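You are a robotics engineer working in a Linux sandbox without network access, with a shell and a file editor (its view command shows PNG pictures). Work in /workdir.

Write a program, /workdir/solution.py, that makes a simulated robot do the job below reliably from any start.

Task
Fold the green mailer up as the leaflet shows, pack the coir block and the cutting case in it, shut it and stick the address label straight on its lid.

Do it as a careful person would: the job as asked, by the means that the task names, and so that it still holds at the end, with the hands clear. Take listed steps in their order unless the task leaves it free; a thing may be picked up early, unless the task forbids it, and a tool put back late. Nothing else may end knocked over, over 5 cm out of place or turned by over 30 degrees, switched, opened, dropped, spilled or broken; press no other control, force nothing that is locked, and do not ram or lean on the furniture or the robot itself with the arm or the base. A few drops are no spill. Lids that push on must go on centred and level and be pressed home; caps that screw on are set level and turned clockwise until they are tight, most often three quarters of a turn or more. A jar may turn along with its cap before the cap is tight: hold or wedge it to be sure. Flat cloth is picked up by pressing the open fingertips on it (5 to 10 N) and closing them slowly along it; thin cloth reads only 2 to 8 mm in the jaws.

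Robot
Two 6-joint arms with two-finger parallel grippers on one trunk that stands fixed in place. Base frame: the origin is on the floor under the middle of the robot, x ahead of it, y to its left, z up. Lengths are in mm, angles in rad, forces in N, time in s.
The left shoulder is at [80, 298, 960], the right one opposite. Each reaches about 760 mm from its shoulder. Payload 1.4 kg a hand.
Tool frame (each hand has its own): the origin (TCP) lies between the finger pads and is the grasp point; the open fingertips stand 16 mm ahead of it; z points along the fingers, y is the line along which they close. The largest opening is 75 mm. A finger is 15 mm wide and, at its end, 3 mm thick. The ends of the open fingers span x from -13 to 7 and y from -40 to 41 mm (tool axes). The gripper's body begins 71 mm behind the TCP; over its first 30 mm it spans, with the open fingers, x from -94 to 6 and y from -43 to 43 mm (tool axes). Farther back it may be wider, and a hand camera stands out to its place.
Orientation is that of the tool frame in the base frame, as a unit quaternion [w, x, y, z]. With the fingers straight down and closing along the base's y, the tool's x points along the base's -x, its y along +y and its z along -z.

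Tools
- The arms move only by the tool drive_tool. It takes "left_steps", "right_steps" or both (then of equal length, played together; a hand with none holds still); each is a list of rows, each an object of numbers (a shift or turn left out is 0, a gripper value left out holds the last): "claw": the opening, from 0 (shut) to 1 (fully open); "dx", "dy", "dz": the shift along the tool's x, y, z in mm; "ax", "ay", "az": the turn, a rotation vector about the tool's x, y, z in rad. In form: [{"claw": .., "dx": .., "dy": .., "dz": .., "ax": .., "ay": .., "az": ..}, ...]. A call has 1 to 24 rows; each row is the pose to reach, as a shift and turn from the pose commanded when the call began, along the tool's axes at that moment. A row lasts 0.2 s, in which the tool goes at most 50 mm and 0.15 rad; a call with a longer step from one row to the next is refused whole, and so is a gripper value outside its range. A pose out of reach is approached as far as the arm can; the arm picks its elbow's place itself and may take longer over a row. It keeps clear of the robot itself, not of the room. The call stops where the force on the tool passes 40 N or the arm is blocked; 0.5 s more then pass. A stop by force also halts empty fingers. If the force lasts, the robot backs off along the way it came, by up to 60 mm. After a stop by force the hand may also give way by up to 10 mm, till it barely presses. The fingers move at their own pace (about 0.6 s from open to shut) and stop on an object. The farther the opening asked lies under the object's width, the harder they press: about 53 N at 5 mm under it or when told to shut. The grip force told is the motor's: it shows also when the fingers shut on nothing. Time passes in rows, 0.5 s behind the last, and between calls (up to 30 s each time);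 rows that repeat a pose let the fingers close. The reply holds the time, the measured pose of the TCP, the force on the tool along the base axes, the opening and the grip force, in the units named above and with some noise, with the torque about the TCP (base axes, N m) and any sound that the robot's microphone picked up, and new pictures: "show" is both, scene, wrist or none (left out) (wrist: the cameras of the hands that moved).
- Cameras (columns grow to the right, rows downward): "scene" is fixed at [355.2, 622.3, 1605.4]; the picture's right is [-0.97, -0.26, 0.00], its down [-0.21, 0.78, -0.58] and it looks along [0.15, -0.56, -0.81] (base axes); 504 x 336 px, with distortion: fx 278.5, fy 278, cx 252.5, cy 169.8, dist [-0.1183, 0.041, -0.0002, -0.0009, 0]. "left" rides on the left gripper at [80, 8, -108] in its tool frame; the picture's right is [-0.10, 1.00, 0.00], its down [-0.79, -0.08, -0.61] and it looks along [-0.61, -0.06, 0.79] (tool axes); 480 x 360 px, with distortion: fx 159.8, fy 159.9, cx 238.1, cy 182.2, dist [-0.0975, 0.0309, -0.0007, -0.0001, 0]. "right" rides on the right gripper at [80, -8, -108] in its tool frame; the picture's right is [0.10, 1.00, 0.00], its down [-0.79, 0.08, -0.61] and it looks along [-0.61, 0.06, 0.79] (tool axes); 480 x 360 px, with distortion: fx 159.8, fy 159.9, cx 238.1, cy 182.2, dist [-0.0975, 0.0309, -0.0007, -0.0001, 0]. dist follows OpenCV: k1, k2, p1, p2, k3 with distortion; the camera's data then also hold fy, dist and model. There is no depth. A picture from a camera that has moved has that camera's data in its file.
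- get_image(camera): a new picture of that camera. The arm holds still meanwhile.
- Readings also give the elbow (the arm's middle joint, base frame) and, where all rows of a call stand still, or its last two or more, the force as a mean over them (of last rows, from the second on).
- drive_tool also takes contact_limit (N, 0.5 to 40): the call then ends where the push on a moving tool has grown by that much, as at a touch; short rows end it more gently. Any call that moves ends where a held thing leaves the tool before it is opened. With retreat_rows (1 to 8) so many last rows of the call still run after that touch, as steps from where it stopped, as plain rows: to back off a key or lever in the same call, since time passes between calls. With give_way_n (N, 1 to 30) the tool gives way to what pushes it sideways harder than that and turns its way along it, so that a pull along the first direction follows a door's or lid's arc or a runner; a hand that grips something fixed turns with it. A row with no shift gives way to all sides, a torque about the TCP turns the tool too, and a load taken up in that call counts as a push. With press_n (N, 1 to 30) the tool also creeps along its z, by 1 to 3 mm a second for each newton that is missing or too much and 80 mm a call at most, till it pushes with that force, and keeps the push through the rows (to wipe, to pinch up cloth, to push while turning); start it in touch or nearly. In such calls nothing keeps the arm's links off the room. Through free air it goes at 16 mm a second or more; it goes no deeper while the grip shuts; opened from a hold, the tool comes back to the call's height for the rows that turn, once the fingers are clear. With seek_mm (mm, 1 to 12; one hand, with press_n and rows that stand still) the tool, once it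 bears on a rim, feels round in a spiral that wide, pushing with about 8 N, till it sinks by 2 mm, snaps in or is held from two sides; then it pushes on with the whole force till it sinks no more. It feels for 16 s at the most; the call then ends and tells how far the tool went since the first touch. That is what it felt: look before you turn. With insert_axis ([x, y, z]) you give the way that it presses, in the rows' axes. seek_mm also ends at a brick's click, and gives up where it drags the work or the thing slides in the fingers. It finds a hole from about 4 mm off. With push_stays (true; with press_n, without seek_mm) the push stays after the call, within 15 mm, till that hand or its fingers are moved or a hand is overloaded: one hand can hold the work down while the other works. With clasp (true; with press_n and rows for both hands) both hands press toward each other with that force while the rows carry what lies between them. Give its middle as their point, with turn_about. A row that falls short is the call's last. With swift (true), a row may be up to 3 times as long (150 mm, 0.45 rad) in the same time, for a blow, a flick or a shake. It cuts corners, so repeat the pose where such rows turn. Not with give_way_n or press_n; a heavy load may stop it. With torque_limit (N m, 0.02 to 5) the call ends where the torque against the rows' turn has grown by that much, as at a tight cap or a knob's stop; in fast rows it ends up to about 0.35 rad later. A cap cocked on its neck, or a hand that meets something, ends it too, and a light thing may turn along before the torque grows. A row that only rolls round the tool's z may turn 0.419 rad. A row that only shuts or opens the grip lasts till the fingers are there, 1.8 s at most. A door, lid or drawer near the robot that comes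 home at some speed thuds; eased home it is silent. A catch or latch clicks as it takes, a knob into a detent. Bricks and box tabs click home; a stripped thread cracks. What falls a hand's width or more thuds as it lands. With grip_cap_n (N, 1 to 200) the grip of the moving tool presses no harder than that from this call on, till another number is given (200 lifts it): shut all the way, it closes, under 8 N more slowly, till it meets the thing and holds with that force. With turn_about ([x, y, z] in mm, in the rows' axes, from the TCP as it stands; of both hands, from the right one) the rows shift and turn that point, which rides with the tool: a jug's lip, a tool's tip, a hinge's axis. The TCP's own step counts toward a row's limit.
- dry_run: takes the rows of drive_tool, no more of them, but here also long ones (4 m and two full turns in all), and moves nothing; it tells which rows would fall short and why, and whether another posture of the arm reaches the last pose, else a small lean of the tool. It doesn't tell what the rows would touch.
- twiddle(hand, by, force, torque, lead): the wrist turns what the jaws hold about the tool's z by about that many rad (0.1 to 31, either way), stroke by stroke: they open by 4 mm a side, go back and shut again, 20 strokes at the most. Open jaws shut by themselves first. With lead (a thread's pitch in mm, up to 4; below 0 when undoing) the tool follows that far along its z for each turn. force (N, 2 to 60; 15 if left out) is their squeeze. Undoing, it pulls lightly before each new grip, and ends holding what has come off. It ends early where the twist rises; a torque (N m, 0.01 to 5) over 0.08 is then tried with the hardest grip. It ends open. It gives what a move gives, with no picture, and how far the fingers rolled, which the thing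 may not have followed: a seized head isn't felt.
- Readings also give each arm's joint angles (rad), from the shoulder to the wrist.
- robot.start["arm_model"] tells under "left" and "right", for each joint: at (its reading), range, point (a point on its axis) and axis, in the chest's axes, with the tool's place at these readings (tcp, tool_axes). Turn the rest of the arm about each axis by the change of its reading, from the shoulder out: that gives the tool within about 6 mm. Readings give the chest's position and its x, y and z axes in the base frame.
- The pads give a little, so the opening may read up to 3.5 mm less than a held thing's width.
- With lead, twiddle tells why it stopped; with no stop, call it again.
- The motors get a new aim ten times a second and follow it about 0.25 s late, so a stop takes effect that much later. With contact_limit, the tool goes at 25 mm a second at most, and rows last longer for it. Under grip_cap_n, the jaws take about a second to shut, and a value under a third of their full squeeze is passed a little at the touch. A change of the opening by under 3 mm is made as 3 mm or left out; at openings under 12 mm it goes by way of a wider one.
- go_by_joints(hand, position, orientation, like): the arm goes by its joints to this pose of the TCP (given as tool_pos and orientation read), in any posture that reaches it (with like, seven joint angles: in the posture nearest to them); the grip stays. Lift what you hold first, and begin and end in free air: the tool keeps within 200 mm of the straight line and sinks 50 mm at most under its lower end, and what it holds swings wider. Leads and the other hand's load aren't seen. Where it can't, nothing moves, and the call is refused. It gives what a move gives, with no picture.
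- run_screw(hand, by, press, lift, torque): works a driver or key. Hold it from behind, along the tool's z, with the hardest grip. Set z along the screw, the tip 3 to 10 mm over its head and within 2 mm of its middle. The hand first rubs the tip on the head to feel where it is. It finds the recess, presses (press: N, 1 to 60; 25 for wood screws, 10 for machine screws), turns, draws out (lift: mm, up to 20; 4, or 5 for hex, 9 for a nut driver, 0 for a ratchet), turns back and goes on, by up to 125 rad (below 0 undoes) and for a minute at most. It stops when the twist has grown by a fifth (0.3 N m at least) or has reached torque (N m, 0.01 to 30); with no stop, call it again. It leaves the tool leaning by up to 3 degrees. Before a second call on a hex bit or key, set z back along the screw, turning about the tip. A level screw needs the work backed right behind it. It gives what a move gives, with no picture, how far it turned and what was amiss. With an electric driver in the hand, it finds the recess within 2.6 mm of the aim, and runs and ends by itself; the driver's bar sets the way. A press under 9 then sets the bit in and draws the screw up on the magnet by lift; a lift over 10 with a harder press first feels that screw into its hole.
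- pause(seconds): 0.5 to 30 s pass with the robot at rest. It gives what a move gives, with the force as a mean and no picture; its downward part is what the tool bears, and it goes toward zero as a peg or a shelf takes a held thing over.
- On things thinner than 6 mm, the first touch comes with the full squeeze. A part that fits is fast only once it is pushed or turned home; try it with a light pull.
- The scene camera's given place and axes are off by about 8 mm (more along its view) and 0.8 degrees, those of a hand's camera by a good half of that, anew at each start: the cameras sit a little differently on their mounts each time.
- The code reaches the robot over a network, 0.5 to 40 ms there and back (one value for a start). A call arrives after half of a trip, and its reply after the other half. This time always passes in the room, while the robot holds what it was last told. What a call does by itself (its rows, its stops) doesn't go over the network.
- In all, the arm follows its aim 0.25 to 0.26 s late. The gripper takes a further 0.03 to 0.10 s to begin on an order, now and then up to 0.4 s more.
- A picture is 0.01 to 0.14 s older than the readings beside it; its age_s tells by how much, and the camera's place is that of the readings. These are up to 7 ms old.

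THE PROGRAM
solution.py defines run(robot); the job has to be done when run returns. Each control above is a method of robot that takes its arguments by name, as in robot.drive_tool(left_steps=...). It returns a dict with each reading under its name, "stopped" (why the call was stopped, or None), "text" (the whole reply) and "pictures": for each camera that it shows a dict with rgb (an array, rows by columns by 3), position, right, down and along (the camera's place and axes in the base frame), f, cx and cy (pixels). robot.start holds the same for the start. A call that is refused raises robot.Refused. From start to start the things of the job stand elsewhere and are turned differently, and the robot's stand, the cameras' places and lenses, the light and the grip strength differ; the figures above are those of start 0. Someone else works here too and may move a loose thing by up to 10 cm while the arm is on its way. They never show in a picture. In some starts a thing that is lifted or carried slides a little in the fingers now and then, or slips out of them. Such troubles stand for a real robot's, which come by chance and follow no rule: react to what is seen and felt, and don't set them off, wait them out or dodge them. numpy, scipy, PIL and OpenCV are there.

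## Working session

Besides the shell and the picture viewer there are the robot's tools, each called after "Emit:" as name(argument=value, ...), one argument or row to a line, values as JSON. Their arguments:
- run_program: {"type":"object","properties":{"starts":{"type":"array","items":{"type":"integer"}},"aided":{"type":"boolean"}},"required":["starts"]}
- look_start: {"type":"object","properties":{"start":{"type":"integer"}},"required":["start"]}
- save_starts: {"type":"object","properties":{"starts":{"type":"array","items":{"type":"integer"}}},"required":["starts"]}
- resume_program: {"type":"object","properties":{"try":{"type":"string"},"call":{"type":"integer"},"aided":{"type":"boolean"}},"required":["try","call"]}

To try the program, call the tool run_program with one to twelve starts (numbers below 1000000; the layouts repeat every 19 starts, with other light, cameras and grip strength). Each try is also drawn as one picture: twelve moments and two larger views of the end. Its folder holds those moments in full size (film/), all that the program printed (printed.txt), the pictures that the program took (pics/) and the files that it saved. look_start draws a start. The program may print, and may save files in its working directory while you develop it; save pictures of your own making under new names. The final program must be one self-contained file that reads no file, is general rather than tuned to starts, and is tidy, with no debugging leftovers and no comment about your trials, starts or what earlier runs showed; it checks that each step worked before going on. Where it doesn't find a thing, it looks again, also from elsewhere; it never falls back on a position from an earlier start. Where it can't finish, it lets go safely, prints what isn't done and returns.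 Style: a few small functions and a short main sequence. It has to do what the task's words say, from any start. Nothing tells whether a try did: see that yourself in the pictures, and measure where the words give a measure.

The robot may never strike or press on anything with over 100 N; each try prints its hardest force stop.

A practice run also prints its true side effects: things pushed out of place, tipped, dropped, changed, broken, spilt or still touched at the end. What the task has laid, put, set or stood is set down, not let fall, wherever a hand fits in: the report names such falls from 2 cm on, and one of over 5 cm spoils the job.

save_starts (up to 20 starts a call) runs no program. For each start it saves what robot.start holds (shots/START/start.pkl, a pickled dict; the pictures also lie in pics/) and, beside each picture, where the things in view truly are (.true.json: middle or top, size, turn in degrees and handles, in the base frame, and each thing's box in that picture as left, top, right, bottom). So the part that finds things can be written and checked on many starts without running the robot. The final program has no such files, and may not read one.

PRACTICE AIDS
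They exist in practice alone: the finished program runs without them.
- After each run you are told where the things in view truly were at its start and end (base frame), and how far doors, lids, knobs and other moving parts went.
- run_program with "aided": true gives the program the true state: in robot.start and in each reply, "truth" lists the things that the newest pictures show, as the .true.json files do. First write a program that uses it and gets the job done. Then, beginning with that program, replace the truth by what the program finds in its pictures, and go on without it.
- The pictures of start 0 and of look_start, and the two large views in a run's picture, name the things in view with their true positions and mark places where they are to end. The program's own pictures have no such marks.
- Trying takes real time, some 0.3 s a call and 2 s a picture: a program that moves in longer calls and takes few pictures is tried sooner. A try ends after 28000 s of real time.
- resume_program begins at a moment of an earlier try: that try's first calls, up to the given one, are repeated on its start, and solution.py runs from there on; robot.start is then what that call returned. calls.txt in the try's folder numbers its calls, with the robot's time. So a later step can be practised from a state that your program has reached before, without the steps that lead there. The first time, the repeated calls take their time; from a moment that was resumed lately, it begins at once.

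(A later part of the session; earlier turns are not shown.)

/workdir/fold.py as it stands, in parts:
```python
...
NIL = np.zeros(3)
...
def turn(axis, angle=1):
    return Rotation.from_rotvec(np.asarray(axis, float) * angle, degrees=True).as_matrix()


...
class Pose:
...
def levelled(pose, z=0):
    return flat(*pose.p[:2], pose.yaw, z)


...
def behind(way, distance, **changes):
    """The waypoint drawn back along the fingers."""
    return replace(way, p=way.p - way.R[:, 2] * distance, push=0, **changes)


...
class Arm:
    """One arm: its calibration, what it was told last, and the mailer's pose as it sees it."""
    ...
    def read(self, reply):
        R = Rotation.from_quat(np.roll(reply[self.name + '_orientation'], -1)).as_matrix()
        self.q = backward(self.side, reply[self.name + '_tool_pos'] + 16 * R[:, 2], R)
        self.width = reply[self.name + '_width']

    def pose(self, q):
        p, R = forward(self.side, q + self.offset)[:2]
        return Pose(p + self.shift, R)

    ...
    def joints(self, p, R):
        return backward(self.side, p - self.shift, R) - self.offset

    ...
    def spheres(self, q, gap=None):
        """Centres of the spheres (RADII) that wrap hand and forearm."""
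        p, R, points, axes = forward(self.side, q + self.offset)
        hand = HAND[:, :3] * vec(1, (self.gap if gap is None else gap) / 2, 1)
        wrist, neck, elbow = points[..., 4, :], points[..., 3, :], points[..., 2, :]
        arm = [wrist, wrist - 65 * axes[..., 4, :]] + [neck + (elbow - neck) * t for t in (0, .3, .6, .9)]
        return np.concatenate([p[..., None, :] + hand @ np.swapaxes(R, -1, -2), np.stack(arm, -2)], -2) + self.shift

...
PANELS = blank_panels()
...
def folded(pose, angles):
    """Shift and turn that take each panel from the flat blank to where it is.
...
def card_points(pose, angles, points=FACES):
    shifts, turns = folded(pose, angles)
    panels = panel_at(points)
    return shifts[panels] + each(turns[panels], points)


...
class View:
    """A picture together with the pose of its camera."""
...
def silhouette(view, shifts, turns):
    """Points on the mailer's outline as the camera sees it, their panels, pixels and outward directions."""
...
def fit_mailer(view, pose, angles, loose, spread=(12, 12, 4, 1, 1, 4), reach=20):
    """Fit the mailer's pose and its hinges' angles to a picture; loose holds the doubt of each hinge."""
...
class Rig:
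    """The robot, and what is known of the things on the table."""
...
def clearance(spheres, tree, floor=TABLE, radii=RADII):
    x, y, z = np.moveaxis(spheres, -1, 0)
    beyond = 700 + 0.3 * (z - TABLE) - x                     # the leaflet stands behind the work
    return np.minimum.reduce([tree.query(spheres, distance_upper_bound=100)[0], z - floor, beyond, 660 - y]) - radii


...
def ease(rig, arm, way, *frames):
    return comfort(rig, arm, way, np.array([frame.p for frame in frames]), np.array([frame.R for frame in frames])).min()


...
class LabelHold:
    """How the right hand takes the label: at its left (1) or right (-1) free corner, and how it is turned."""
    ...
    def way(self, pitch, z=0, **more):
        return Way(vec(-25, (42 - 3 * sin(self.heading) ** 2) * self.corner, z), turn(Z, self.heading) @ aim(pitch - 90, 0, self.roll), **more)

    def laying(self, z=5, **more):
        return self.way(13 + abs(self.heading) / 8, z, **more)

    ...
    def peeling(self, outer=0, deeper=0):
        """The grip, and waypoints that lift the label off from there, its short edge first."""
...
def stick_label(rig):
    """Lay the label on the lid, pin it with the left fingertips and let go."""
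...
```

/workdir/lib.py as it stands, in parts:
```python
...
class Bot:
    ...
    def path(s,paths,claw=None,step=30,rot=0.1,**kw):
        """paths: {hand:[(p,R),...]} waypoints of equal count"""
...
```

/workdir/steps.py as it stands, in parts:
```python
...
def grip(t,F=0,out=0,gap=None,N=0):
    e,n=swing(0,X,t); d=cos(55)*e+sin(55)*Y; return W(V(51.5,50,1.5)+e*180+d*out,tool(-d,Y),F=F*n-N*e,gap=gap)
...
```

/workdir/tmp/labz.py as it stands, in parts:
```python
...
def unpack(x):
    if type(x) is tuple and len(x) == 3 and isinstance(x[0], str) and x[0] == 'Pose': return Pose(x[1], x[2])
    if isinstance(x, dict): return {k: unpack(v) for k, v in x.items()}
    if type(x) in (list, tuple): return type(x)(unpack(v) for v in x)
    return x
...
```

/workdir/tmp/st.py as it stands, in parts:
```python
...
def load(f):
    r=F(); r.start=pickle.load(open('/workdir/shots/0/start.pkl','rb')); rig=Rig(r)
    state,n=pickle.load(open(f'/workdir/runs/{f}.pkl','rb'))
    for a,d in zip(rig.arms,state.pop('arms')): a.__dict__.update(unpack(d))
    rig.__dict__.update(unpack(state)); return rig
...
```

View /workdir/tmp/c.png

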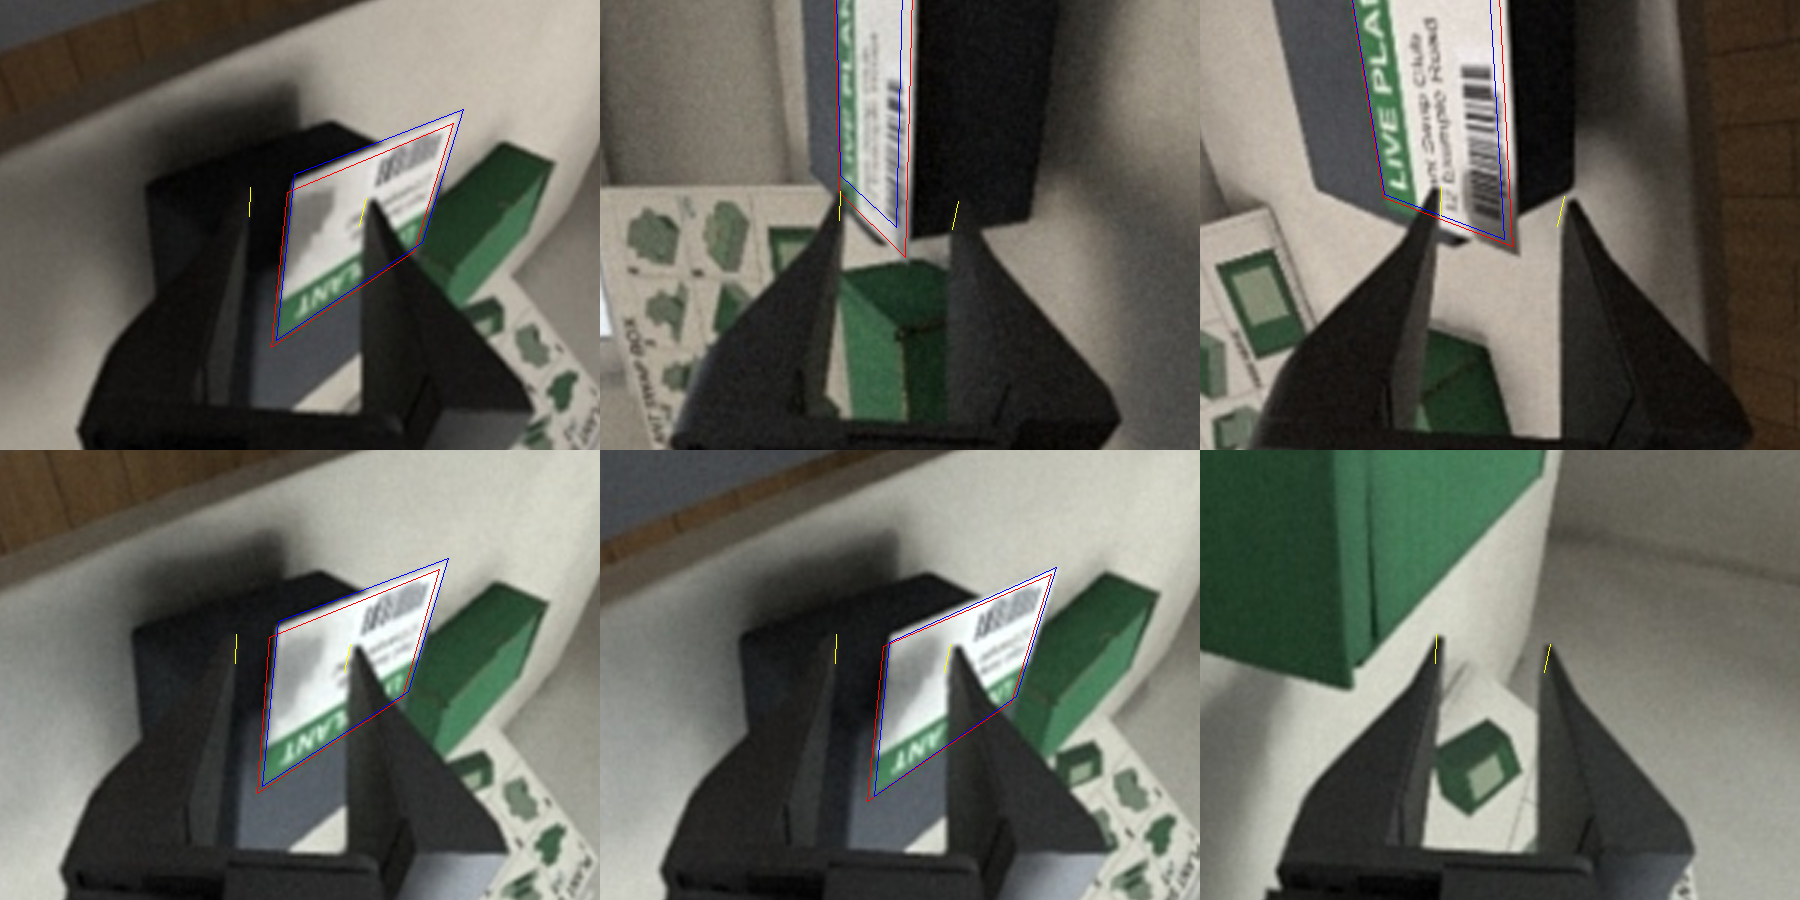

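```bash
cd /workdir; grep -h "THING label \[" runs/10[0-4]*/log.txt | awk '{for(i=1;i<=NF;i++) if($i=="err") print $(i-1), $(i+1), $(i+2)}' | sort -n | awk 'NR<14 || NR%12==0'; cat > tmp/holds.py <<'E'
import sys,pickle
sys.path.insert(0,'/workdir')
from fold import *
exec(open('tmp/labz.py').read().split('for run in')[0].split('np.set_print')[1].join(['np.set_print','']))
run=sys.argv[1]
st,n0=pickle.load(open(f'runs/{run}/stick_label.pkl','rb')); rig=Rig.__new__(Rig); rig.arms=[]
for d in st.pop('arms'):
    a=Arm.__new__(Arm); a.__dict__.update(unpack(d)); rig.arms.append(a)
rig.left,rig.right=rig.arms; rig.__dict__.update(unpack(st)); label=rig.things['label']; right=rig.right; print(label.p,label.yaw)
box = cKDTree(card_points(rig.right.frame, rig.angles)); res=[]
for corner,skew,roll,pitch,flip in product((-1, 1), range(-15, 121, 15), (-90, 90), (15, 22, 30, 38, 45), (0, 180)):
    hold=LabelHold(corner,-corner*skew,roll,pitch,flip); grip,lifts=hold.peeling()
    spare = [ease(rig, right, way, label) for way in (grip, behind(grip, 35), lifts[2], lifts[-1])]
    lids = [right.frame @ hold.place @ Pose(NIL, turn(Z, skew)) for skew in (-8, 8)]
    spare += [ease(rig, right, way, *lids) for way in (hold.laying(), behind(hold.laying(), 20))]
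    spare += [clearance(right.spheres(right.joints(label(way.p), label.R @ way.R), 20), box).min() / 2 + 4 for way in (grip, lifts[2])]
    res.append((2 * min(*spare, 6) - abs(hold.heading + 5 * hold.corner) / 30 - hold.pitch / 6 - hold.flip / 180,hold,np.array(spare),np.degrees(right.joints(label(grip.p),label.R@grip.R))))
for r in sorted(res,key=lambda r:-r[0])[:12]: print(round(r[0],1),*r[1:])
E
python3 tmp/holds.py 104_start40
```

```text
0.41 [ 50.6
0.44 [109.6 186.2]
0.47 [253.4 256.4]
0.49 [250.4 203.2]
0.5 [250. 255.]
0.52 [148.6 157.6]
0.54 [ 3.6
0.54 [ 87.6
0.59 [ 3.
0.59 [-2. -3.6]
0.61 [-0.6 -4.
0.61 [-1. -0.4]
0.62 [-1. -0.4]
0.68 [-4. -5.6]
0.71 [-3.6 -3.
0.73 [-4. -0.6]
0.76 [-2. -8.6]
0.82 [-2.4 -3.4]
[ 280.4 -285.4  810. ] -9.999999999999996
1.7 LabelHold(corner=-1, heading=90, roll=-90, pitch=45, flip=0) [ 7.  11.5 14.2 23.7 17.7 17.6 36.3 48. ] [-38.8  24.3 115.7  62.9 -39.3 -35.7]
-0.7 LabelHold(corner=-1, heading=75, roll=-90, pitch=45, flip=0) [ 5.9  4.6 10.  20.3 16.2 17.5 36.3 48.1] [-44.6  18.2 124.3  53.2 -42.8 -24.5]
-2.7 LabelHold(corner=-1, heading=90, roll=-90, pitch=38, flip=0) [ 3.2  9.8 10.7 20.  17.7 17.6 35.5 46.7] [-41.6  30.8 112.1  68.1 -43.2 -42.8]
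-4.8 LabelHold(corner=-1, heading=75, roll=-90, pitch=38, flip=0) [ 3.3  1.9  8.  17.7 16.2 17.5 35.5 46.7] [-48.   24.9 121.3  57.5 -47.6 -32.4]
-7.5 LabelHold(corner=1, heading=-105, roll=-90, pitch=38, flip=180) [ 2.2  6.8  4.4  1.6 22.7 22.6 35.5 46.7] [  43.2   39.2  100.5   87.2   16.  -101.6]
-8.4 LabelHold(corner=1, heading=-105, roll=-90, pitch=45, flip=180) [ 1.7  6.8  4.7  5.5 22.7 22.6 36.3 48.1] [  42.    32.3  105.8   81.6   15.  -104.4]
-8.8 LabelHold(corner=1, heading=-120, roll=-90, pitch=45, flip=180) [ 7.4  8.1  5.6  1.8 25.9 28.2 36.3 48.1] [ 36.5  36.1  99.2  85.9   8.5 -97.4]
-11.0 LabelHold(corner=-1, heading=75, roll=-90, pitch=30, flip=0) [-1.9 -0.5  2.2 14.8 16.2 17.5 32.7 44.7] [-51.1  33.2 117.2  64.  -52.1 -42.2]
-11.6 LabelHold(corner=-1, heading=90, roll=-90, pitch=30, flip=0) [-1.9  4.   5.2 14.7 17.7 17.6 32.7 43.2] [-44.2  38.8 107.4  75.1 -46.8 -51.4]
-13.4 LabelHold(corner=-1, heading=60, roll=-90, pitch=45, flip=0) [ 0.4 -2.   6.  16.4 10.6 14.  36.3 48.1] [-49.9  11.  133.7  42.2 -45.2 -11.8]
-14.9 LabelHold(corner=1, heading=-90, roll=-90, pitch=22, flip=180) [-3.7 -2.  -2.5 -1.7  9.5  7.6 26.2 36.1] [ 51.7  50.9  97.8  93.6  25.1 -99.1]
-15.3 LabelHold(corner=1, heading=-105, roll=-90, pitch=30, flip=180) [ 2.7  0.6  4.2 -3.  22.7 22.6 32.7 44.7] [ 44.2  47.   94.6  93.7  16.9 -98.5]
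```

```bash
cd /workdir; ./lg 104_start43 '===== stick_label' zzz 100 | grep -v -E 'withdraw|release' | cut -c1-200; ./lg 104_start35 '===== shut_lid' '===== stick' 24 | cut -c1-180
```

```text
===== stick_label call 433 1288s
435 THING label [ 351. -301.] 12 0.72 err [ 0.6 -3. ] -2.0
437 THING label [ 351. -299.] 14 0.72 err [ 0.6 -1.4] 0.4
   LabelHold(corner=1, heading=-30, roll=90, pitch=45, flip=0)
441 peel r [-173 -200   78] d [-3 -3 -2] |  coir[-3 -8 11] cutt[-1 -6 28] Rwing:91 flap:88 lid:91 @[487 -64] 0.0
442 !! stopped in row 3 (right hand): the force on the tool passed its limit at 40 N (the readings are from after the stop)
TROUBLE stopped in row 3 (right hand): the force on the tool passed its limit at 40 N (the readings are from after the stop); th stick_label:1955 take_label:1895 peel:1863 go:
455 THING label [ 441. -142.] 1 0.54 err [ 87.6 158.8] -12.2
457 THING label [ 404. -111.] 0 0.41 err [ 50.6 190.2] -13.1
TROUBLE the label could not be made out stick_label:1955 take_label:1888
467 THING label [ 350. -303.] 13 0.69 err [-2.6 -2. ] 0.4
469 THING label [ 353. -300.] 15 0.72 err [0.  0.6] 1.8
   LabelHold(corner=1, heading=-30, roll=90, pitch=45, flip=0)
473 peel r [-168 -202   71] d [-2 -3 -1] |  coir[-3 -8 11] cutt[-1 -6 28] Rwing:91 flap:88 lid:91 @[487 -64] 0.0
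474 peel r [-168 -202   71] d [ 3 -8 17] |  coir[-3 -8 11] cutt[-1 -6 28] Rwing:91 flap:88 lid:91 @[487 -64] 0.0
475 peel r [-156 -205  115] d [1 3 2] |  coir[-3 -8 11] cutt[-1 -6 28] Rwing:91 flap:88 lid:91 @[487 -64] 0.0
476 peel r [-156 -215  149] d [1 0 2] |  coir[-3 -8 11] cutt[-1 -6 28] Rwing:91 flap:88 lid:91 @[487 -64] 0.0
481 lay_label r [-24  43 124] d [-2  2 -1] 
   searched 0.58 72 -> 0.61 74
482 LOOK lay_label l 0.61/74 [488 -62   6] 0.2 tilt [-0.5 -0.2] err [0.6 1.7] 0.2 lid:91/91 flap:88/88 Lwing:100/103 Rwing:93/91
482 THING label on green [ 7. 13.] 10 0.66
   label seen [489. -45. 841.] 15.0 true [486.0, -46.0, 837.0] -83.0 30 box  coir[-3 -8 11] cutt[-1 -6 28] lid:91 Lwing:103 flap:88 Rwing:91 @[487 -64] 0.0
483 lay_label r [-23  34 124] d [ 0 -1 -5] 
   searched 0.67 82 -> 0.67 82
484 LOOK lay_label l 0.67/82 [488 -63   5] 0.2 tilt [-0.4 -0.3] err [0.4 0.8] 0.2 lid:91/91 flap:88/88 Lwing:100/103 Rwing:93/?
484 THING label on green [ 7. 12.] 10 0.67
   label seen [486. -60. 841.] 3.4 true [482.0, -61.0, 832.0] -95.0 31 box  coir[-3 -8 11] cutt[-1 -6 28] lid:91 Lwing:103 flap:88 @[487 -64] 0.0
485 lay_label r [-24  34  68] d [0 1 0] 
   searched 0.64 80 -> 0.64 80
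486 LOOK lay_label l 0.64/80 [488 -63   5] 0.2 tilt [-0.5 -0.2] err [0.4 1. ] 0.2 lid:91/91 flap:88/88 Lwing:100/103 Rwing:93/91
486 THING label on green [ 9. 15.] 10 0.89
   label seen [490. -60. 798.] 0.8 true [487.0, -64.0, 802.0] -90.0 3 box  coir[-3 -8 11] cutt[-1 -6 28] lid:91 flap:88 Lwing:103 Rwing:91 @[487 -64] 0.0
487 stick_label r [-24  34  65] d [0 1 1] 
488 stick_label l [ 22 -10 106] d [-1  2  0] 
489 stick_label l [ 22 -10  57] d [0 2 3] 
490 leave_label r [-24  34  67] d [1 0 2] 
491 leave_label r [-24  49  67] d [-2  0  0] 
492 leave_label r [-24  62  68] d [-1 -1 -1] 
493 !! right hand out of reach, approached as far as the arm can: row 6 (row 6: the arm would meet the other arm; short by 5.0 mm and 0.0 rad)
===== smooth_label call 493 1404s
494 !! left hand out of reach, approached as far as the arm can: row 1 (row 1: the arm would meet the other arm; short by 8.0 mm and 0.017 rad)
TROUBLE a pose was out of reach smooth_label:1969 lift_off:1061 go:673 move:670 play:652
496 !! right hand out of reach, approached as far as the arm can: row 1 (row 1: the arm would meet the other arm; short by 5.0 mm and 0.017 rad)
499 !! right hand out of reach, approached as far as the arm can: row 3 (row 3: the arm would meet the other arm; short by 7.0 mm and 0.0 rad)
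500 !! right hand out of reach, approached as far as the arm can: row 1 (row 1: the arm would meet the other arm; short by 28.0 mm and 0.017 rad)
507 lift_off l [-155  462  259] d [-1  1 -3] 
511 smooth_label l [ 0 -1 76] d [ -5   1 -11] 
512 smooth_label l [ 25 -39  75] d [-5  1 -4] 
513 smooth_label l [25 37 76] d [-4  3 -5] 
514 smooth_label l [ 0 37 76] d [-8  3 -9] 
515 smooth_label l [  0 -39  75] d [-4  1 -8] 
516 smooth_label l [-25  -1  76] d [-4  4 -9] 
517 smooth_label l [-25 -39  76] d [-5  2 -8] 
518 smooth_label l [-25  37  76] d [-4  3 -6] 
   searched 0.65 67 -> 0.66 68
520 LOOK smooth_label l 0.73/95 [484 -57   6] 0.6 tilt [-0.3 -0.2] err [0.8 1.2] 0.6 lid:91/91 flap:88/? Lwing:100/103 Rwing:93/91
520 THING label on green [2. 2.] 1 0.98
   label seen [486. -55. 796.] 1.2 true [483.0, -58.0, 795.0] -89.0 3 box  coir[-3 -9 11] cutt[ 0 -6 28] lid:91 Rwing:91 Lwing:103 @[483 -58] 0.0
end 522 1455s
===== shut_lid call 335 1071s
336 tuck_flap l [ 50  54 108] d [-4 -4 -5] w 5.7 
   spot tuck_flap<shut_lid [509. -40.] -2 edge 336
337 carry l [116  36 108] d [-5 -1 -3] w 5.7 
338 tuck_flap l [17 54 93] d [-4 -1 -4] w 5.7 
   options 0.86/75 0.85/75 0.79/74 0.76/66
340 LOOK tuck_flap r 0.86/75 [509 -43  -5] 1.1 tilt [ 0.2 -0.8] err [4.2 0.9] -0.0 lid:42/42 Lwing:172/172 Rwing:93/93
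341 tuck_flap r [-46   0 166] d [4 4 3] 
342 press_flap l [17 54 93] d [-6 -1 -6] w 5.9 
342 press_flap r [-60   0 146] d [3 4 4] |  coir[  0 -10  11] cutt[ 1 -5 28] Lwing:172 flap:22 lid:46 Rwing:93 @[505 -44] 1.1
343 press_flap l [17 54 93] d [-8 -3 -7] w 5.9 
343 press_flap r [-62   0 128] d [3 3 2] |  coir[  0 -10  11] cutt[ 1 -5 28] Lwing:172 flap:52 lid:47 Rwing:93 @[505 -44] 0.6
344 press_flap l [18 54 95] d [-8 -3 -5] w 5.9 
344 press_flap r [-53   0 116] d [8 1 2] |  coir[  0 -10  11] cutt[ 1 -6 28] Lwing:172 flap:91 lid:43 Rwing:93 @[505 -44] 0.6
345 press_flap l [20 54 96] d [-10  -4  -3] w 5.7 
345 press_flap r [-29   0 100] d [11  1  6] |  coir[  0 -10  11] cutt[ 1 -5 28] Lwing:172 flap:143 lid:38 Rwing:93 @[503 -45] 1.7
346 press_flap l [11 54 85] d [-14  -6  -3] w 5.7 
346 press_flap r [-37   0  78] d [ 9  0 11] |  coir[ -1 -10  12] cutt[ 1 -5 29] Lwing:172 flap:147 lid:54 Rwing:93 @[500 -45] 2.3
347 press_flap l [11 54 85] d [-15  -6  -3] w 5.7 
347 press_flap r [-37   0  78] d [ 9 -1 10] |  coir[ -1 -10  11] cutt[ 0 -5 28] Lwing:172 flap:147 lid:54 Rwing:93 @[500 -45] 2.9
348 press_flap l [11 54 85] d [-15  -6  -3] w 5.7 
348 press_flap r [-37   0  78] d [ 9 -1 10] |  coir[ -1 -10  12] cutt[ 0 -5 29] Lwing:172 flap:147 lid:55 Rwing:93 @[501 -45] 2.9
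349 press_flap l [11 54 85] d [-17  -6  -4] w 5.7 
349 press_flap r [-37   0  78] d [10 -2 10] |  coir[ -2 -10  11] cutt[ 1 -5 28] Lwing:172 flap:146 lid:55 Rwing:93 @[501 -45] 3.4
```

```bash
cd /workdir; ./lg 104_start32 '===== pack_case' '===== stick_label' 400 | grep -v -E 'withdraw|release|options' | cut -c1-190 | head -120
```

```text
===== pack_case call 276 878s
278 LOOK look_inside l 0.85/116 [426 169   1] -104.6 tilt [-0.   0.2] err [-2.4 -1.6] 0.4
278 THING packed cutting case [449. 173.] 171 0.1 err [  63.4 -332.6] -8.4
280 THING cutting case [385. 509.] -89 0.74 err [-1.   2.6] 2.4
288 fetch l [-1 -6 76] d [4 4 0] w 48.2 
295 LOOK look_inside l 0.86/118 [424 166   1] -103.4 tilt [-0.1  0.3] err [-1.7 -1.2] 0.5
295 THING packed cutting case [414. 169.] 173 0.53 err [0.2 0.1] 0.6
===== turn_for_shutting call 295 906s
297 LOOK take_wall l 0.92/137 [427 167   3] -103.9 tilt [-0.3  1.1] err [0.9 0.1] 0.0
298 take_wall l [-5 92 30] d [ 3  0 -1] 
299 pinch l [-5 92 30] d [ 3 -1 -3] w 8.8 
   spot turn_for_shutting<run [445. -20.] -2 edge 335
301 carry l [87 39 32] d [ 0 -3 -3] w 8.8 
===== fold_wings call 301 928s
303 LOOK take_lid r 0.79/90 [442 -18   1] -2.0 tilt [0.5 0.3] err [ 0.8 -2.2] 0.3
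304 take_lid r [ 54 -60 108] d [-2  1  0] 
305 pinch r [ 54 -60 108] d [-2  1 -2] w 2.2 
306 take_lid r [ 52 -60 108] d [ 1  1 -1] w 2.2 
307 let_go l [-52  92  95] d [ 0 -2 -1] 
308 fold_wing r [ 52 -60 108] d [ 0 -1 -3] w 2.0 
311 LOOK fold_wing l 0.87/112 [440 -20   2] -2.3 tilt [-0.7  0.6] err [-2.2 -4. ] 0.0
312 fold_wing l [ 72 115 108] d [-1 -4 -2] 
313 fold_wing l [ 52 117 108] d [-3 -6 -4] 
314 fold_wing l [ 44 112 108] d [-2 -5 -3] 
315 fold_wing l [ 42  65 108] d [-2  2 -4] 
316 fold_wing l [ 49  54 108] d [-1  0 -4] w 6.6 
318 pinch l [ 49  54 108] d [-2  0 -5] w 6.4 
319 let_go r [  52 -127  160] d [ 1 -2 -2] 
320 fold_wing l [ 49  54 108] d [-1  0 -7] w 6.2 
   searched 0.64 100 -> 0.66 79
322 LOOK fold_wing r 0.70/93 [441   3  -1] 0.9 tilt [-0.8  0.8] err [-0.5 21. ] 0.9 Lwing:172/172
323 fold_wing r [  72 -115  108] d [1 0 0] 
324 fold_wing r [  51 -117  108] d [-3  0 -4] 
325 fold_wing r [  44 -112  108] d [ 6 -5 -3] 
326 fold_wing r [  44 -112  108] d [ 1 -4 -2] 
327 fold_wing r [ 42 -65 108] d [ 26 -36   6] 
328 fold_wing r [ 42 -54 108] d [ 28 -44   4] 
330 let_go r [  42 -109  151] d [ 9 -6 -4] 
332 LOOK review r 0.94/132 [420 -30  -2] -3.1 tilt [0.1 0.3] err [ 0.4 -2.7] 0.4 lid:-3/-3 Lwing:172/172
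TROUBLE the right wing did not stay in fold_wings:1692
339 LOOK review r 0.97/123 [421 -30  -1] -2.6 tilt [-0.   0.5] err [ 0.4 -2.7] 0.2 Lwing:172/172 Rwing:-3/0
340 LOOK review r 0.96/121 [421 -30  -2] -2.6 tilt [-0.   0.4] err [ 0.7 -2.8] 0.3 lid:-3/-2 Lwing:172/172
342 fold_wing l [ 49  54 108] d [-14  -9  -8] w 6.2 
344 LOOK fold_wing r 0.75/118 [422   1   0] -2.0 tilt [-1.5 -0.3] err [ 0.9 28.4] 0.9 lid:-5/-2 Lwing:172/172 Rwing:11/0
345 fold_wing r [  77 -115  108] d [ 3 -1  3] 
346 fold_wing r [  56 -117  108] d [2 0 0] 
347 fold_wing r [  49 -112  108] d [12 -5  2] 
348 fold_wing r [  49 -112  108] d [10 -5  2] 
349 fold_wing r [  49 -112  108] d [ 4 -3  2] 
350 fold_wing r [ 47 -65 108] d [ 35 -37   6] 
351 fold_wing r [ 47 -54 108] d [ 36 -45   4] 
353 let_go r [  47 -109  151] d [16 -9 -6] 
355 LOOK review r 0.80/110 [409 -35   2] -0.5 tilt [0.7 0.8] err [ 5.6 -1.8] 0.1 lid:-8/3 Lwing:172/172 Rwing:5/?
TROUBLE the right wing did not stay in fold_wings:1692
362 LOOK review r 0.81/103 [411 -34   1] -0.3 tilt [1.1 1.1] err [ 6.8 -1.2] 0.3 lid:-6/4 Lwing:172/172
363 LOOK review r 0.81/103 [411 -34   1] -0.4 tilt [1.1 1.1] err [ 7. -1.] 0.2 lid:-6/4 Lwing:172/172 Rwing:-3/?
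365 fold_wing l [ 49  54 108] d [-21 -12  -9] w 5.7 
   searched 0.65 108 -> 0.77 140
367 LOOK fold_wing r 0.77/140 [405  14   7] -1.8 tilt [-0.6  1.7] err [ 1.1 46.7] -1.3 lid:-8/5 flap:5/-1 Lwing:172/172 Rwing:-3/-2
368 fold_wing r [  79 -115  107] d [11 -8  7] 
369 fold_wing r [  59 -117  107] d [13 -7  6] 
370 fold_wing r [  51 -112  107] d [ 23 -12   8] 
371 fold_wing r [  51 -112  107] d [ 20 -11   9] 
372 fold_wing r [  51 -112  107] d [16 -9  9] 
373 fold_wing r [ 49 -65 107] d [ 47 -42  12] w 33.7 
374 fold_wing r [ 50 -54 107] d [ 47 -50   9] w 16.7 
376 let_go r [  50 -109  151] d [ 20 -17 -17] 
378 LOOK review r 0.78/112 [405 -39   5] 0.0 tilt [-0.2  0.5] err [ 7.7 -0.7] 0.8 lid:-8/5 flap:5/-1 Lwing:172/172 Rwing:16/?
TROUBLE the right wing did not stay in fold_wings:1692
389 LOOK review l 0.86/114 [422 -39   0] -10.6 tilt [0.3 0.1] err [ 1.6 -2.7] 0.4 lid:-4/-1 flap:5/-1 Lwing:103/104 Rwing:10/?
390 LOOK review l 0.86/115 [422 -39   0] -10.9 tilt [0.1 0.1] err [ 1.9 -2.9] 0.1 lid:-4/-1 flap:5/-1 Lwing:103/104 Rwing:9/?
393 LOOK take_lid r 0.83/114 [420 -39   1] -10.1 tilt [0.5 0.9] err [-0.  -2.8] 0.9 flap:5/-1 Lwing:103/? Rwing:12/9
394 take_lid r [ 52 -60 108] d [-4  0 -1] 
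395 pinch r [ 52 -60 108] d [-4  0 -1] w 2.0 
396 take_lid r [ 51 -60 108] d [-3  0 -1] w 2.0 
397 fold_wing r [ 51 -60 108] d [-3 -2 -3] w 2.0 
400 LOOK fold_wing l 0.83/115 [415 -37   2] -10.7 tilt [-0.5  0.5] err [-1.7 -1.7] 0.3 lid:-5/-1 Lwing:103/104 Rwing:12/5
401 fold_wing l [ 76 115 108] d [ 0 -2 -5] 
402 fold_wing l [ 56 117 108] d [-12  -5  -7] 
403 fold_wing l [ 48 112 108] d [-12 -12  -5] 
404 fold_wing l [ 46  65 108] d [-1 -3 -3] 
405 fold_wing l [ 53  54 108] d [ 0  0 -3] w 10.1 
407 pinch l [ 53  54 108] d [ 1  0 -3] w 5.5 
408 let_go r [  51 -127  160] d [ 0 -1  0] 
409 fold_wing l [ 53  54 108] d [ 1  1 -5] w 5.3 
   searched 0.68 94 -> 0.75 72
411 LOOK fold_wing r 0.68/94 [420 -42  -1] -9.1 tilt [0.6 0.1] err [-0.8  1.1] -0.4 Lwing:172/172 Rwing:7/8
412 fold_wing r [  73 -115  108] d [-2  1 -2] 
413 fold_wing r [  52 -117  108] d [-7  1 -5] 
414 fold_wing r [  45 -112  108] d [-8  2 -3] 
415 fold_wing r [ 43 -65 108] d [-4  1 -3] 
416 fold_wing r [ 43 -54 108] d [ 1 -4 -5] 
418 let_go r [  43 -109  151] d [ 2 -2 -1] 
420 LOOK review r 0.94/116 [417 -49  -1] -8.9 tilt [-0.5  0.1] err [ 0.4 -3. ] 0.3 Lwing:172/172 Rwing:95/92
===== centre_case call 421 1363s
423 THING packed cutting case [408. -63.] 116 0.05 err [-32.5 -15.3] 35.5
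423 THING packed cutting case [433. -52.] -99 0.27 err [-8.1 -3.7] 0.6
===== shut_lid call 424 1381s
425 tuck_flap l [ 50  54 108] d [ 2 -4 -2] w 5.1 
   spot tuck_flap<shut_lid [509. -70.] -2 edge 335
426 carry l [139  46 109] d [-1 -2 -2] w 5.1 
427 tuck_flap l [17 54 93] d [-2 -1 -3] w 5.1 
429 LOOK tuck_flap r 0.82/68 [511 -74  -3] 0.4 tilt [-0.3 -0.2] err [2.2 3. ] 0.4 lid:45/43 Lwing:172/172 Rwing:93/92
430 tuck_flap r [-46   0 166] d [3 2 1] 
431 press_flap l [17 54 93] d [-2  0 -6] w 5.3 
431 press_flap r [-60   0 146] d [ 0  0 -1] |  coir[-23   5  11] cutt[24  2 20] Lwing:172 flap:26 lid:46 Rwing:92 @[509 -77] -0.6
432 press_flap l [17 54 93] d [-5 -4 -6] w 5.3 
432 press_flap r [-62   0 128] d [ 1  0 -3] |  coir[-23   5  11] cutt[24  2 20] Lwing:172 flap:56 lid:47 Rwing:92 @[509 -77] -0.6
433 press_flap l [18 54 95] d [-5 -4 -5] w 5.3 
433 press_flap r [-53   0 116] d [ 6 -2 -3] |  coir[-23   5  11] cutt[24  2 20] Lwing:172 flap:91 lid:43 Rwing:92 @[509 -76] -0.6
434 press_flap l [20 54 96] d [-7 -5 -4] w 5.1 
434 press_flap r [-29   0 100] d [10 -2  5] |  coir[-23   6  12] cutt[24  2 20] flap:139 Lwing:172 lid:39 Rwing:92 @[508 -77] -0.6
435 press_flap l [11 54 85] d [-12  -5  -3] w 5.1 
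435 press_flap r [-37   0  78] d [8 0 8] |  coir[-24   6  13] cutt[24  2 22] flap:146 Lwing:172 lid:54 Rwing:92 @[502 -77] -0.6 tilt 1
436 press_flap l [ 7 54 77] d [-14  -7  -2] w 5.1 
436 press_flap r [-42   0  70] d [ 3 -1  2] |  coir[-25   5  15] cutt[24  2 23] flap:135 Lwing:172 lid:64 Rwing:92 @[500 -80] -1.1 tilt 2
437 tuck_flap l [ 7 54 77] d [-8 -4 -3] w 5.1 
437 tuck_flap r [-59   0  78] d [-2  2  0] 
438 tuck_flap r [ -3   0 107] d [-1 -4 -1] 
439 LOOK tuck_flap r 0.72/62 [504 -69   2] 0.2 tilt [-0.8 -0.4] err [ 0.3 10.5] 0.2 lid:70/66 flap:103/105 Lwing:172/172 Rwing:93/92
```

```bash
cd /workdir; grep -h " LOOK " runs/10[0-4]*/log.txt | python3 -c "
import sys,re,numpy as np,collections
d=collections.defaultdict(list)
for l in sys.stdin:
    m=re.search(r'LOOK (\S+) (\w) ([\d.]+)/(\d+).* err \[\s*(\S+)\s+(\S+?)\s*\] (\S+)',l)
    if m: d[m[1],m[2]].append((np.hypot(float(m[5]),float(m[6])),float(m[3])))
for k,v in d.items():
    v=np.array(v); print(k,len(v),'med %.1f'%np.median(v[:,0]),'top',np.sort(v[:,0])[::-1][:5].round(),'match med %.2f min %.2f'%(np.median(v[:,1]),v[:,1].min()))
"
cat > tmp/ov.py <<'E'
import sys,pickle,cv2
sys.path.insert(0,'/workdir')
from fold import *
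exec(open('tmp/labz.py').read().split('for run in')[0].split('np.set_print')[1].join(['np.set_print','']))
ims=[]
for arg in sys.argv[1:]:
    run,n=arg.split(':'); D=unpack(pickle.load(open(f'runs/{run}/data.pkl','rb'))); s=[s for s in D['shots'] if s[0]==int(n)][0]
    im=cv2.imread(f'runs/{run}/c{int(n):03d}_{s[1]}.jpg'); v=View(dict(rgb=im[...,::-1],**s[-1]),s[6])
    o=cv2.resize(im,None,fx=2,fy=2,interpolation=cv2.INTER_CUBIC)
    f=fit_mailer(v,levelled(s[7]),s[8],{**dict.fromkeys(PANELS,1),'floor':.01,'lid':6,'right wing':6})
    print(arg,'guess err',s[7].p-s[4].p,'fit',f.pose.p-s[4].p,f.match,f.count)
    for P,A,c in ((levelled(s[7]),s[8],(0,0,255)),(f.pose,f.angles,(255,128,0))):
        for p in silhouette(v,*folded(P,A))[2]: cv2.circle(o,tuple(np.int32(p*2+1).tolist()),1,c,-1)
    ims.append(o)
cv2.imwrite('tmp/c.png',np.hstack(ims))
E
python3 tmp/ov.py 104_start32:322 104_start32:344
```

```text
('centre_case', 'r') 3 med 15.0 top [17. 15. 12.] match med 0.68 min 0.60
('tuck_flap', 'r') 45 med 3.8 top [17. 11. 11.  9.  8.] match med 0.82 min 0.70
('shut_lid', 'r') 20 med 2.7 top [6. 5. 4. 3. 3.] match med 0.85 min 0.77
('stroke', 'l') 100 med 3.7 top [11.  9.  9.  9.  8.] match med 0.96 min 0.66
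('rock_blank', 'r') 20 med 2.1 top [4. 4. 4. 4. 3.] match med 0.94 min 0.92
('crease_walls', 'l') 42 med 2.6 top [7. 6. 4. 4. 4.] match med 0.92 min 0.85
('fold_front', 'l') 40 med 1.7 top [6. 5. 5. 5. 5.] match med 0.91 min 0.76
('fold_back', 'r') 20 med 5.5 top [12. 12. 11. 10.  9.] match med 0.86 min 0.71
('take_flap', 'l') 20 med 5.1 top [8. 6. 6. 6. 6.] match med 0.92 min 0.88
('fold_right_ears', 'r') 20 med 2.9 top [5. 5. 4. 4. 4.] match med 0.94 min 0.92
('fold_ear', 'r') 40 med 3.1 top [7. 6. 6. 6. 6.] match med 0.95 min 0.84
('fold_ears', 'r') 20 med 2.6 top [4. 4. 4. 3. 3.] match med 0.94 min 0.88
('roll_side', 'r') 40 med 3.2 top [6. 5. 5. 5. 5.] match med 0.94 min 0.88
('raise_side', 'r') 20 med 2.7 top [4. 4. 3. 3. 3.] match med 0.92 min 0.86
('fold_ear', 'l') 40 med 4.1 top [9. 8. 6. 6. 6.] match med 0.91 min 0.71
('fold_ears', 'l') 20 med 4.7 top [9. 6. 5. 5. 5.] match med 0.94 min 0.90
('roll_side', 'l') 42 med 4.3 top [10.  9.  8.  7.  7.] match med 0.93 min 0.70
('raise_side', 'l') 22 med 4.1 top [9. 6. 5. 5. 5.] match med 0.91 min 0.81
('look_inside', 'l') 80 med 4.5 top [10. 10.  9.  9.  6.] match med 0.85 min 0.80
('take_wall', 'l') 20 med 4.8 top [8. 7. 7. 6. 6.] match med 0.90 min 0.83
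('take_lid', 'r') 21 med 2.3 top [5. 4. 3. 3. 3.] match med 0.91 min 0.72
('fold_wing', 'l') 21 med 2.7 top [7. 7. 7. 5. 4.] match med 0.84 min 0.78
('fold_wing', 'r') 23 med 3.1 top [47. 28. 21. 11.  6.] match med 0.82 min 0.68
('review', 'r') 31 med 2.8 top [8. 8. 7. 7. 6.] match med 0.92 min 0.78
('lay_label', 'l') 65 med 2.7 top [6. 6. 6. 5. 4.] match med 0.72 min 0.56
('smooth_label', 'l') 16 med 2.2 top [6. 5. 5. 4. 4.] match med 0.74 min 0.66
('review', 'l') 21 med 3.5 top [6. 5. 5. 5. 5.] match med 0.86 min 0.71
('press_wings_in', 'l') 5 med 4.6 top [5. 5. 5. 4. 1.] match med 0.93 min 0.92
('press_wings_in', 'r') 5 med 22.2 top [26. 25. 22.  4.  1.] match med 0.87 min 0.76
('take_wall', 'r') 2 med 2.4 top [2. 2.] match med 0.93 min 0.92
104_start32:322 guess err [ 0.8 -0.2  1.1] fit [0.2 0.1 1.1] 0.6509433962264151 69
104_start32:344 guess err [ 0.4 -2.7 -1.8] fit [ 1.  30.7 -0. ] 0.7284768211920529 110
```

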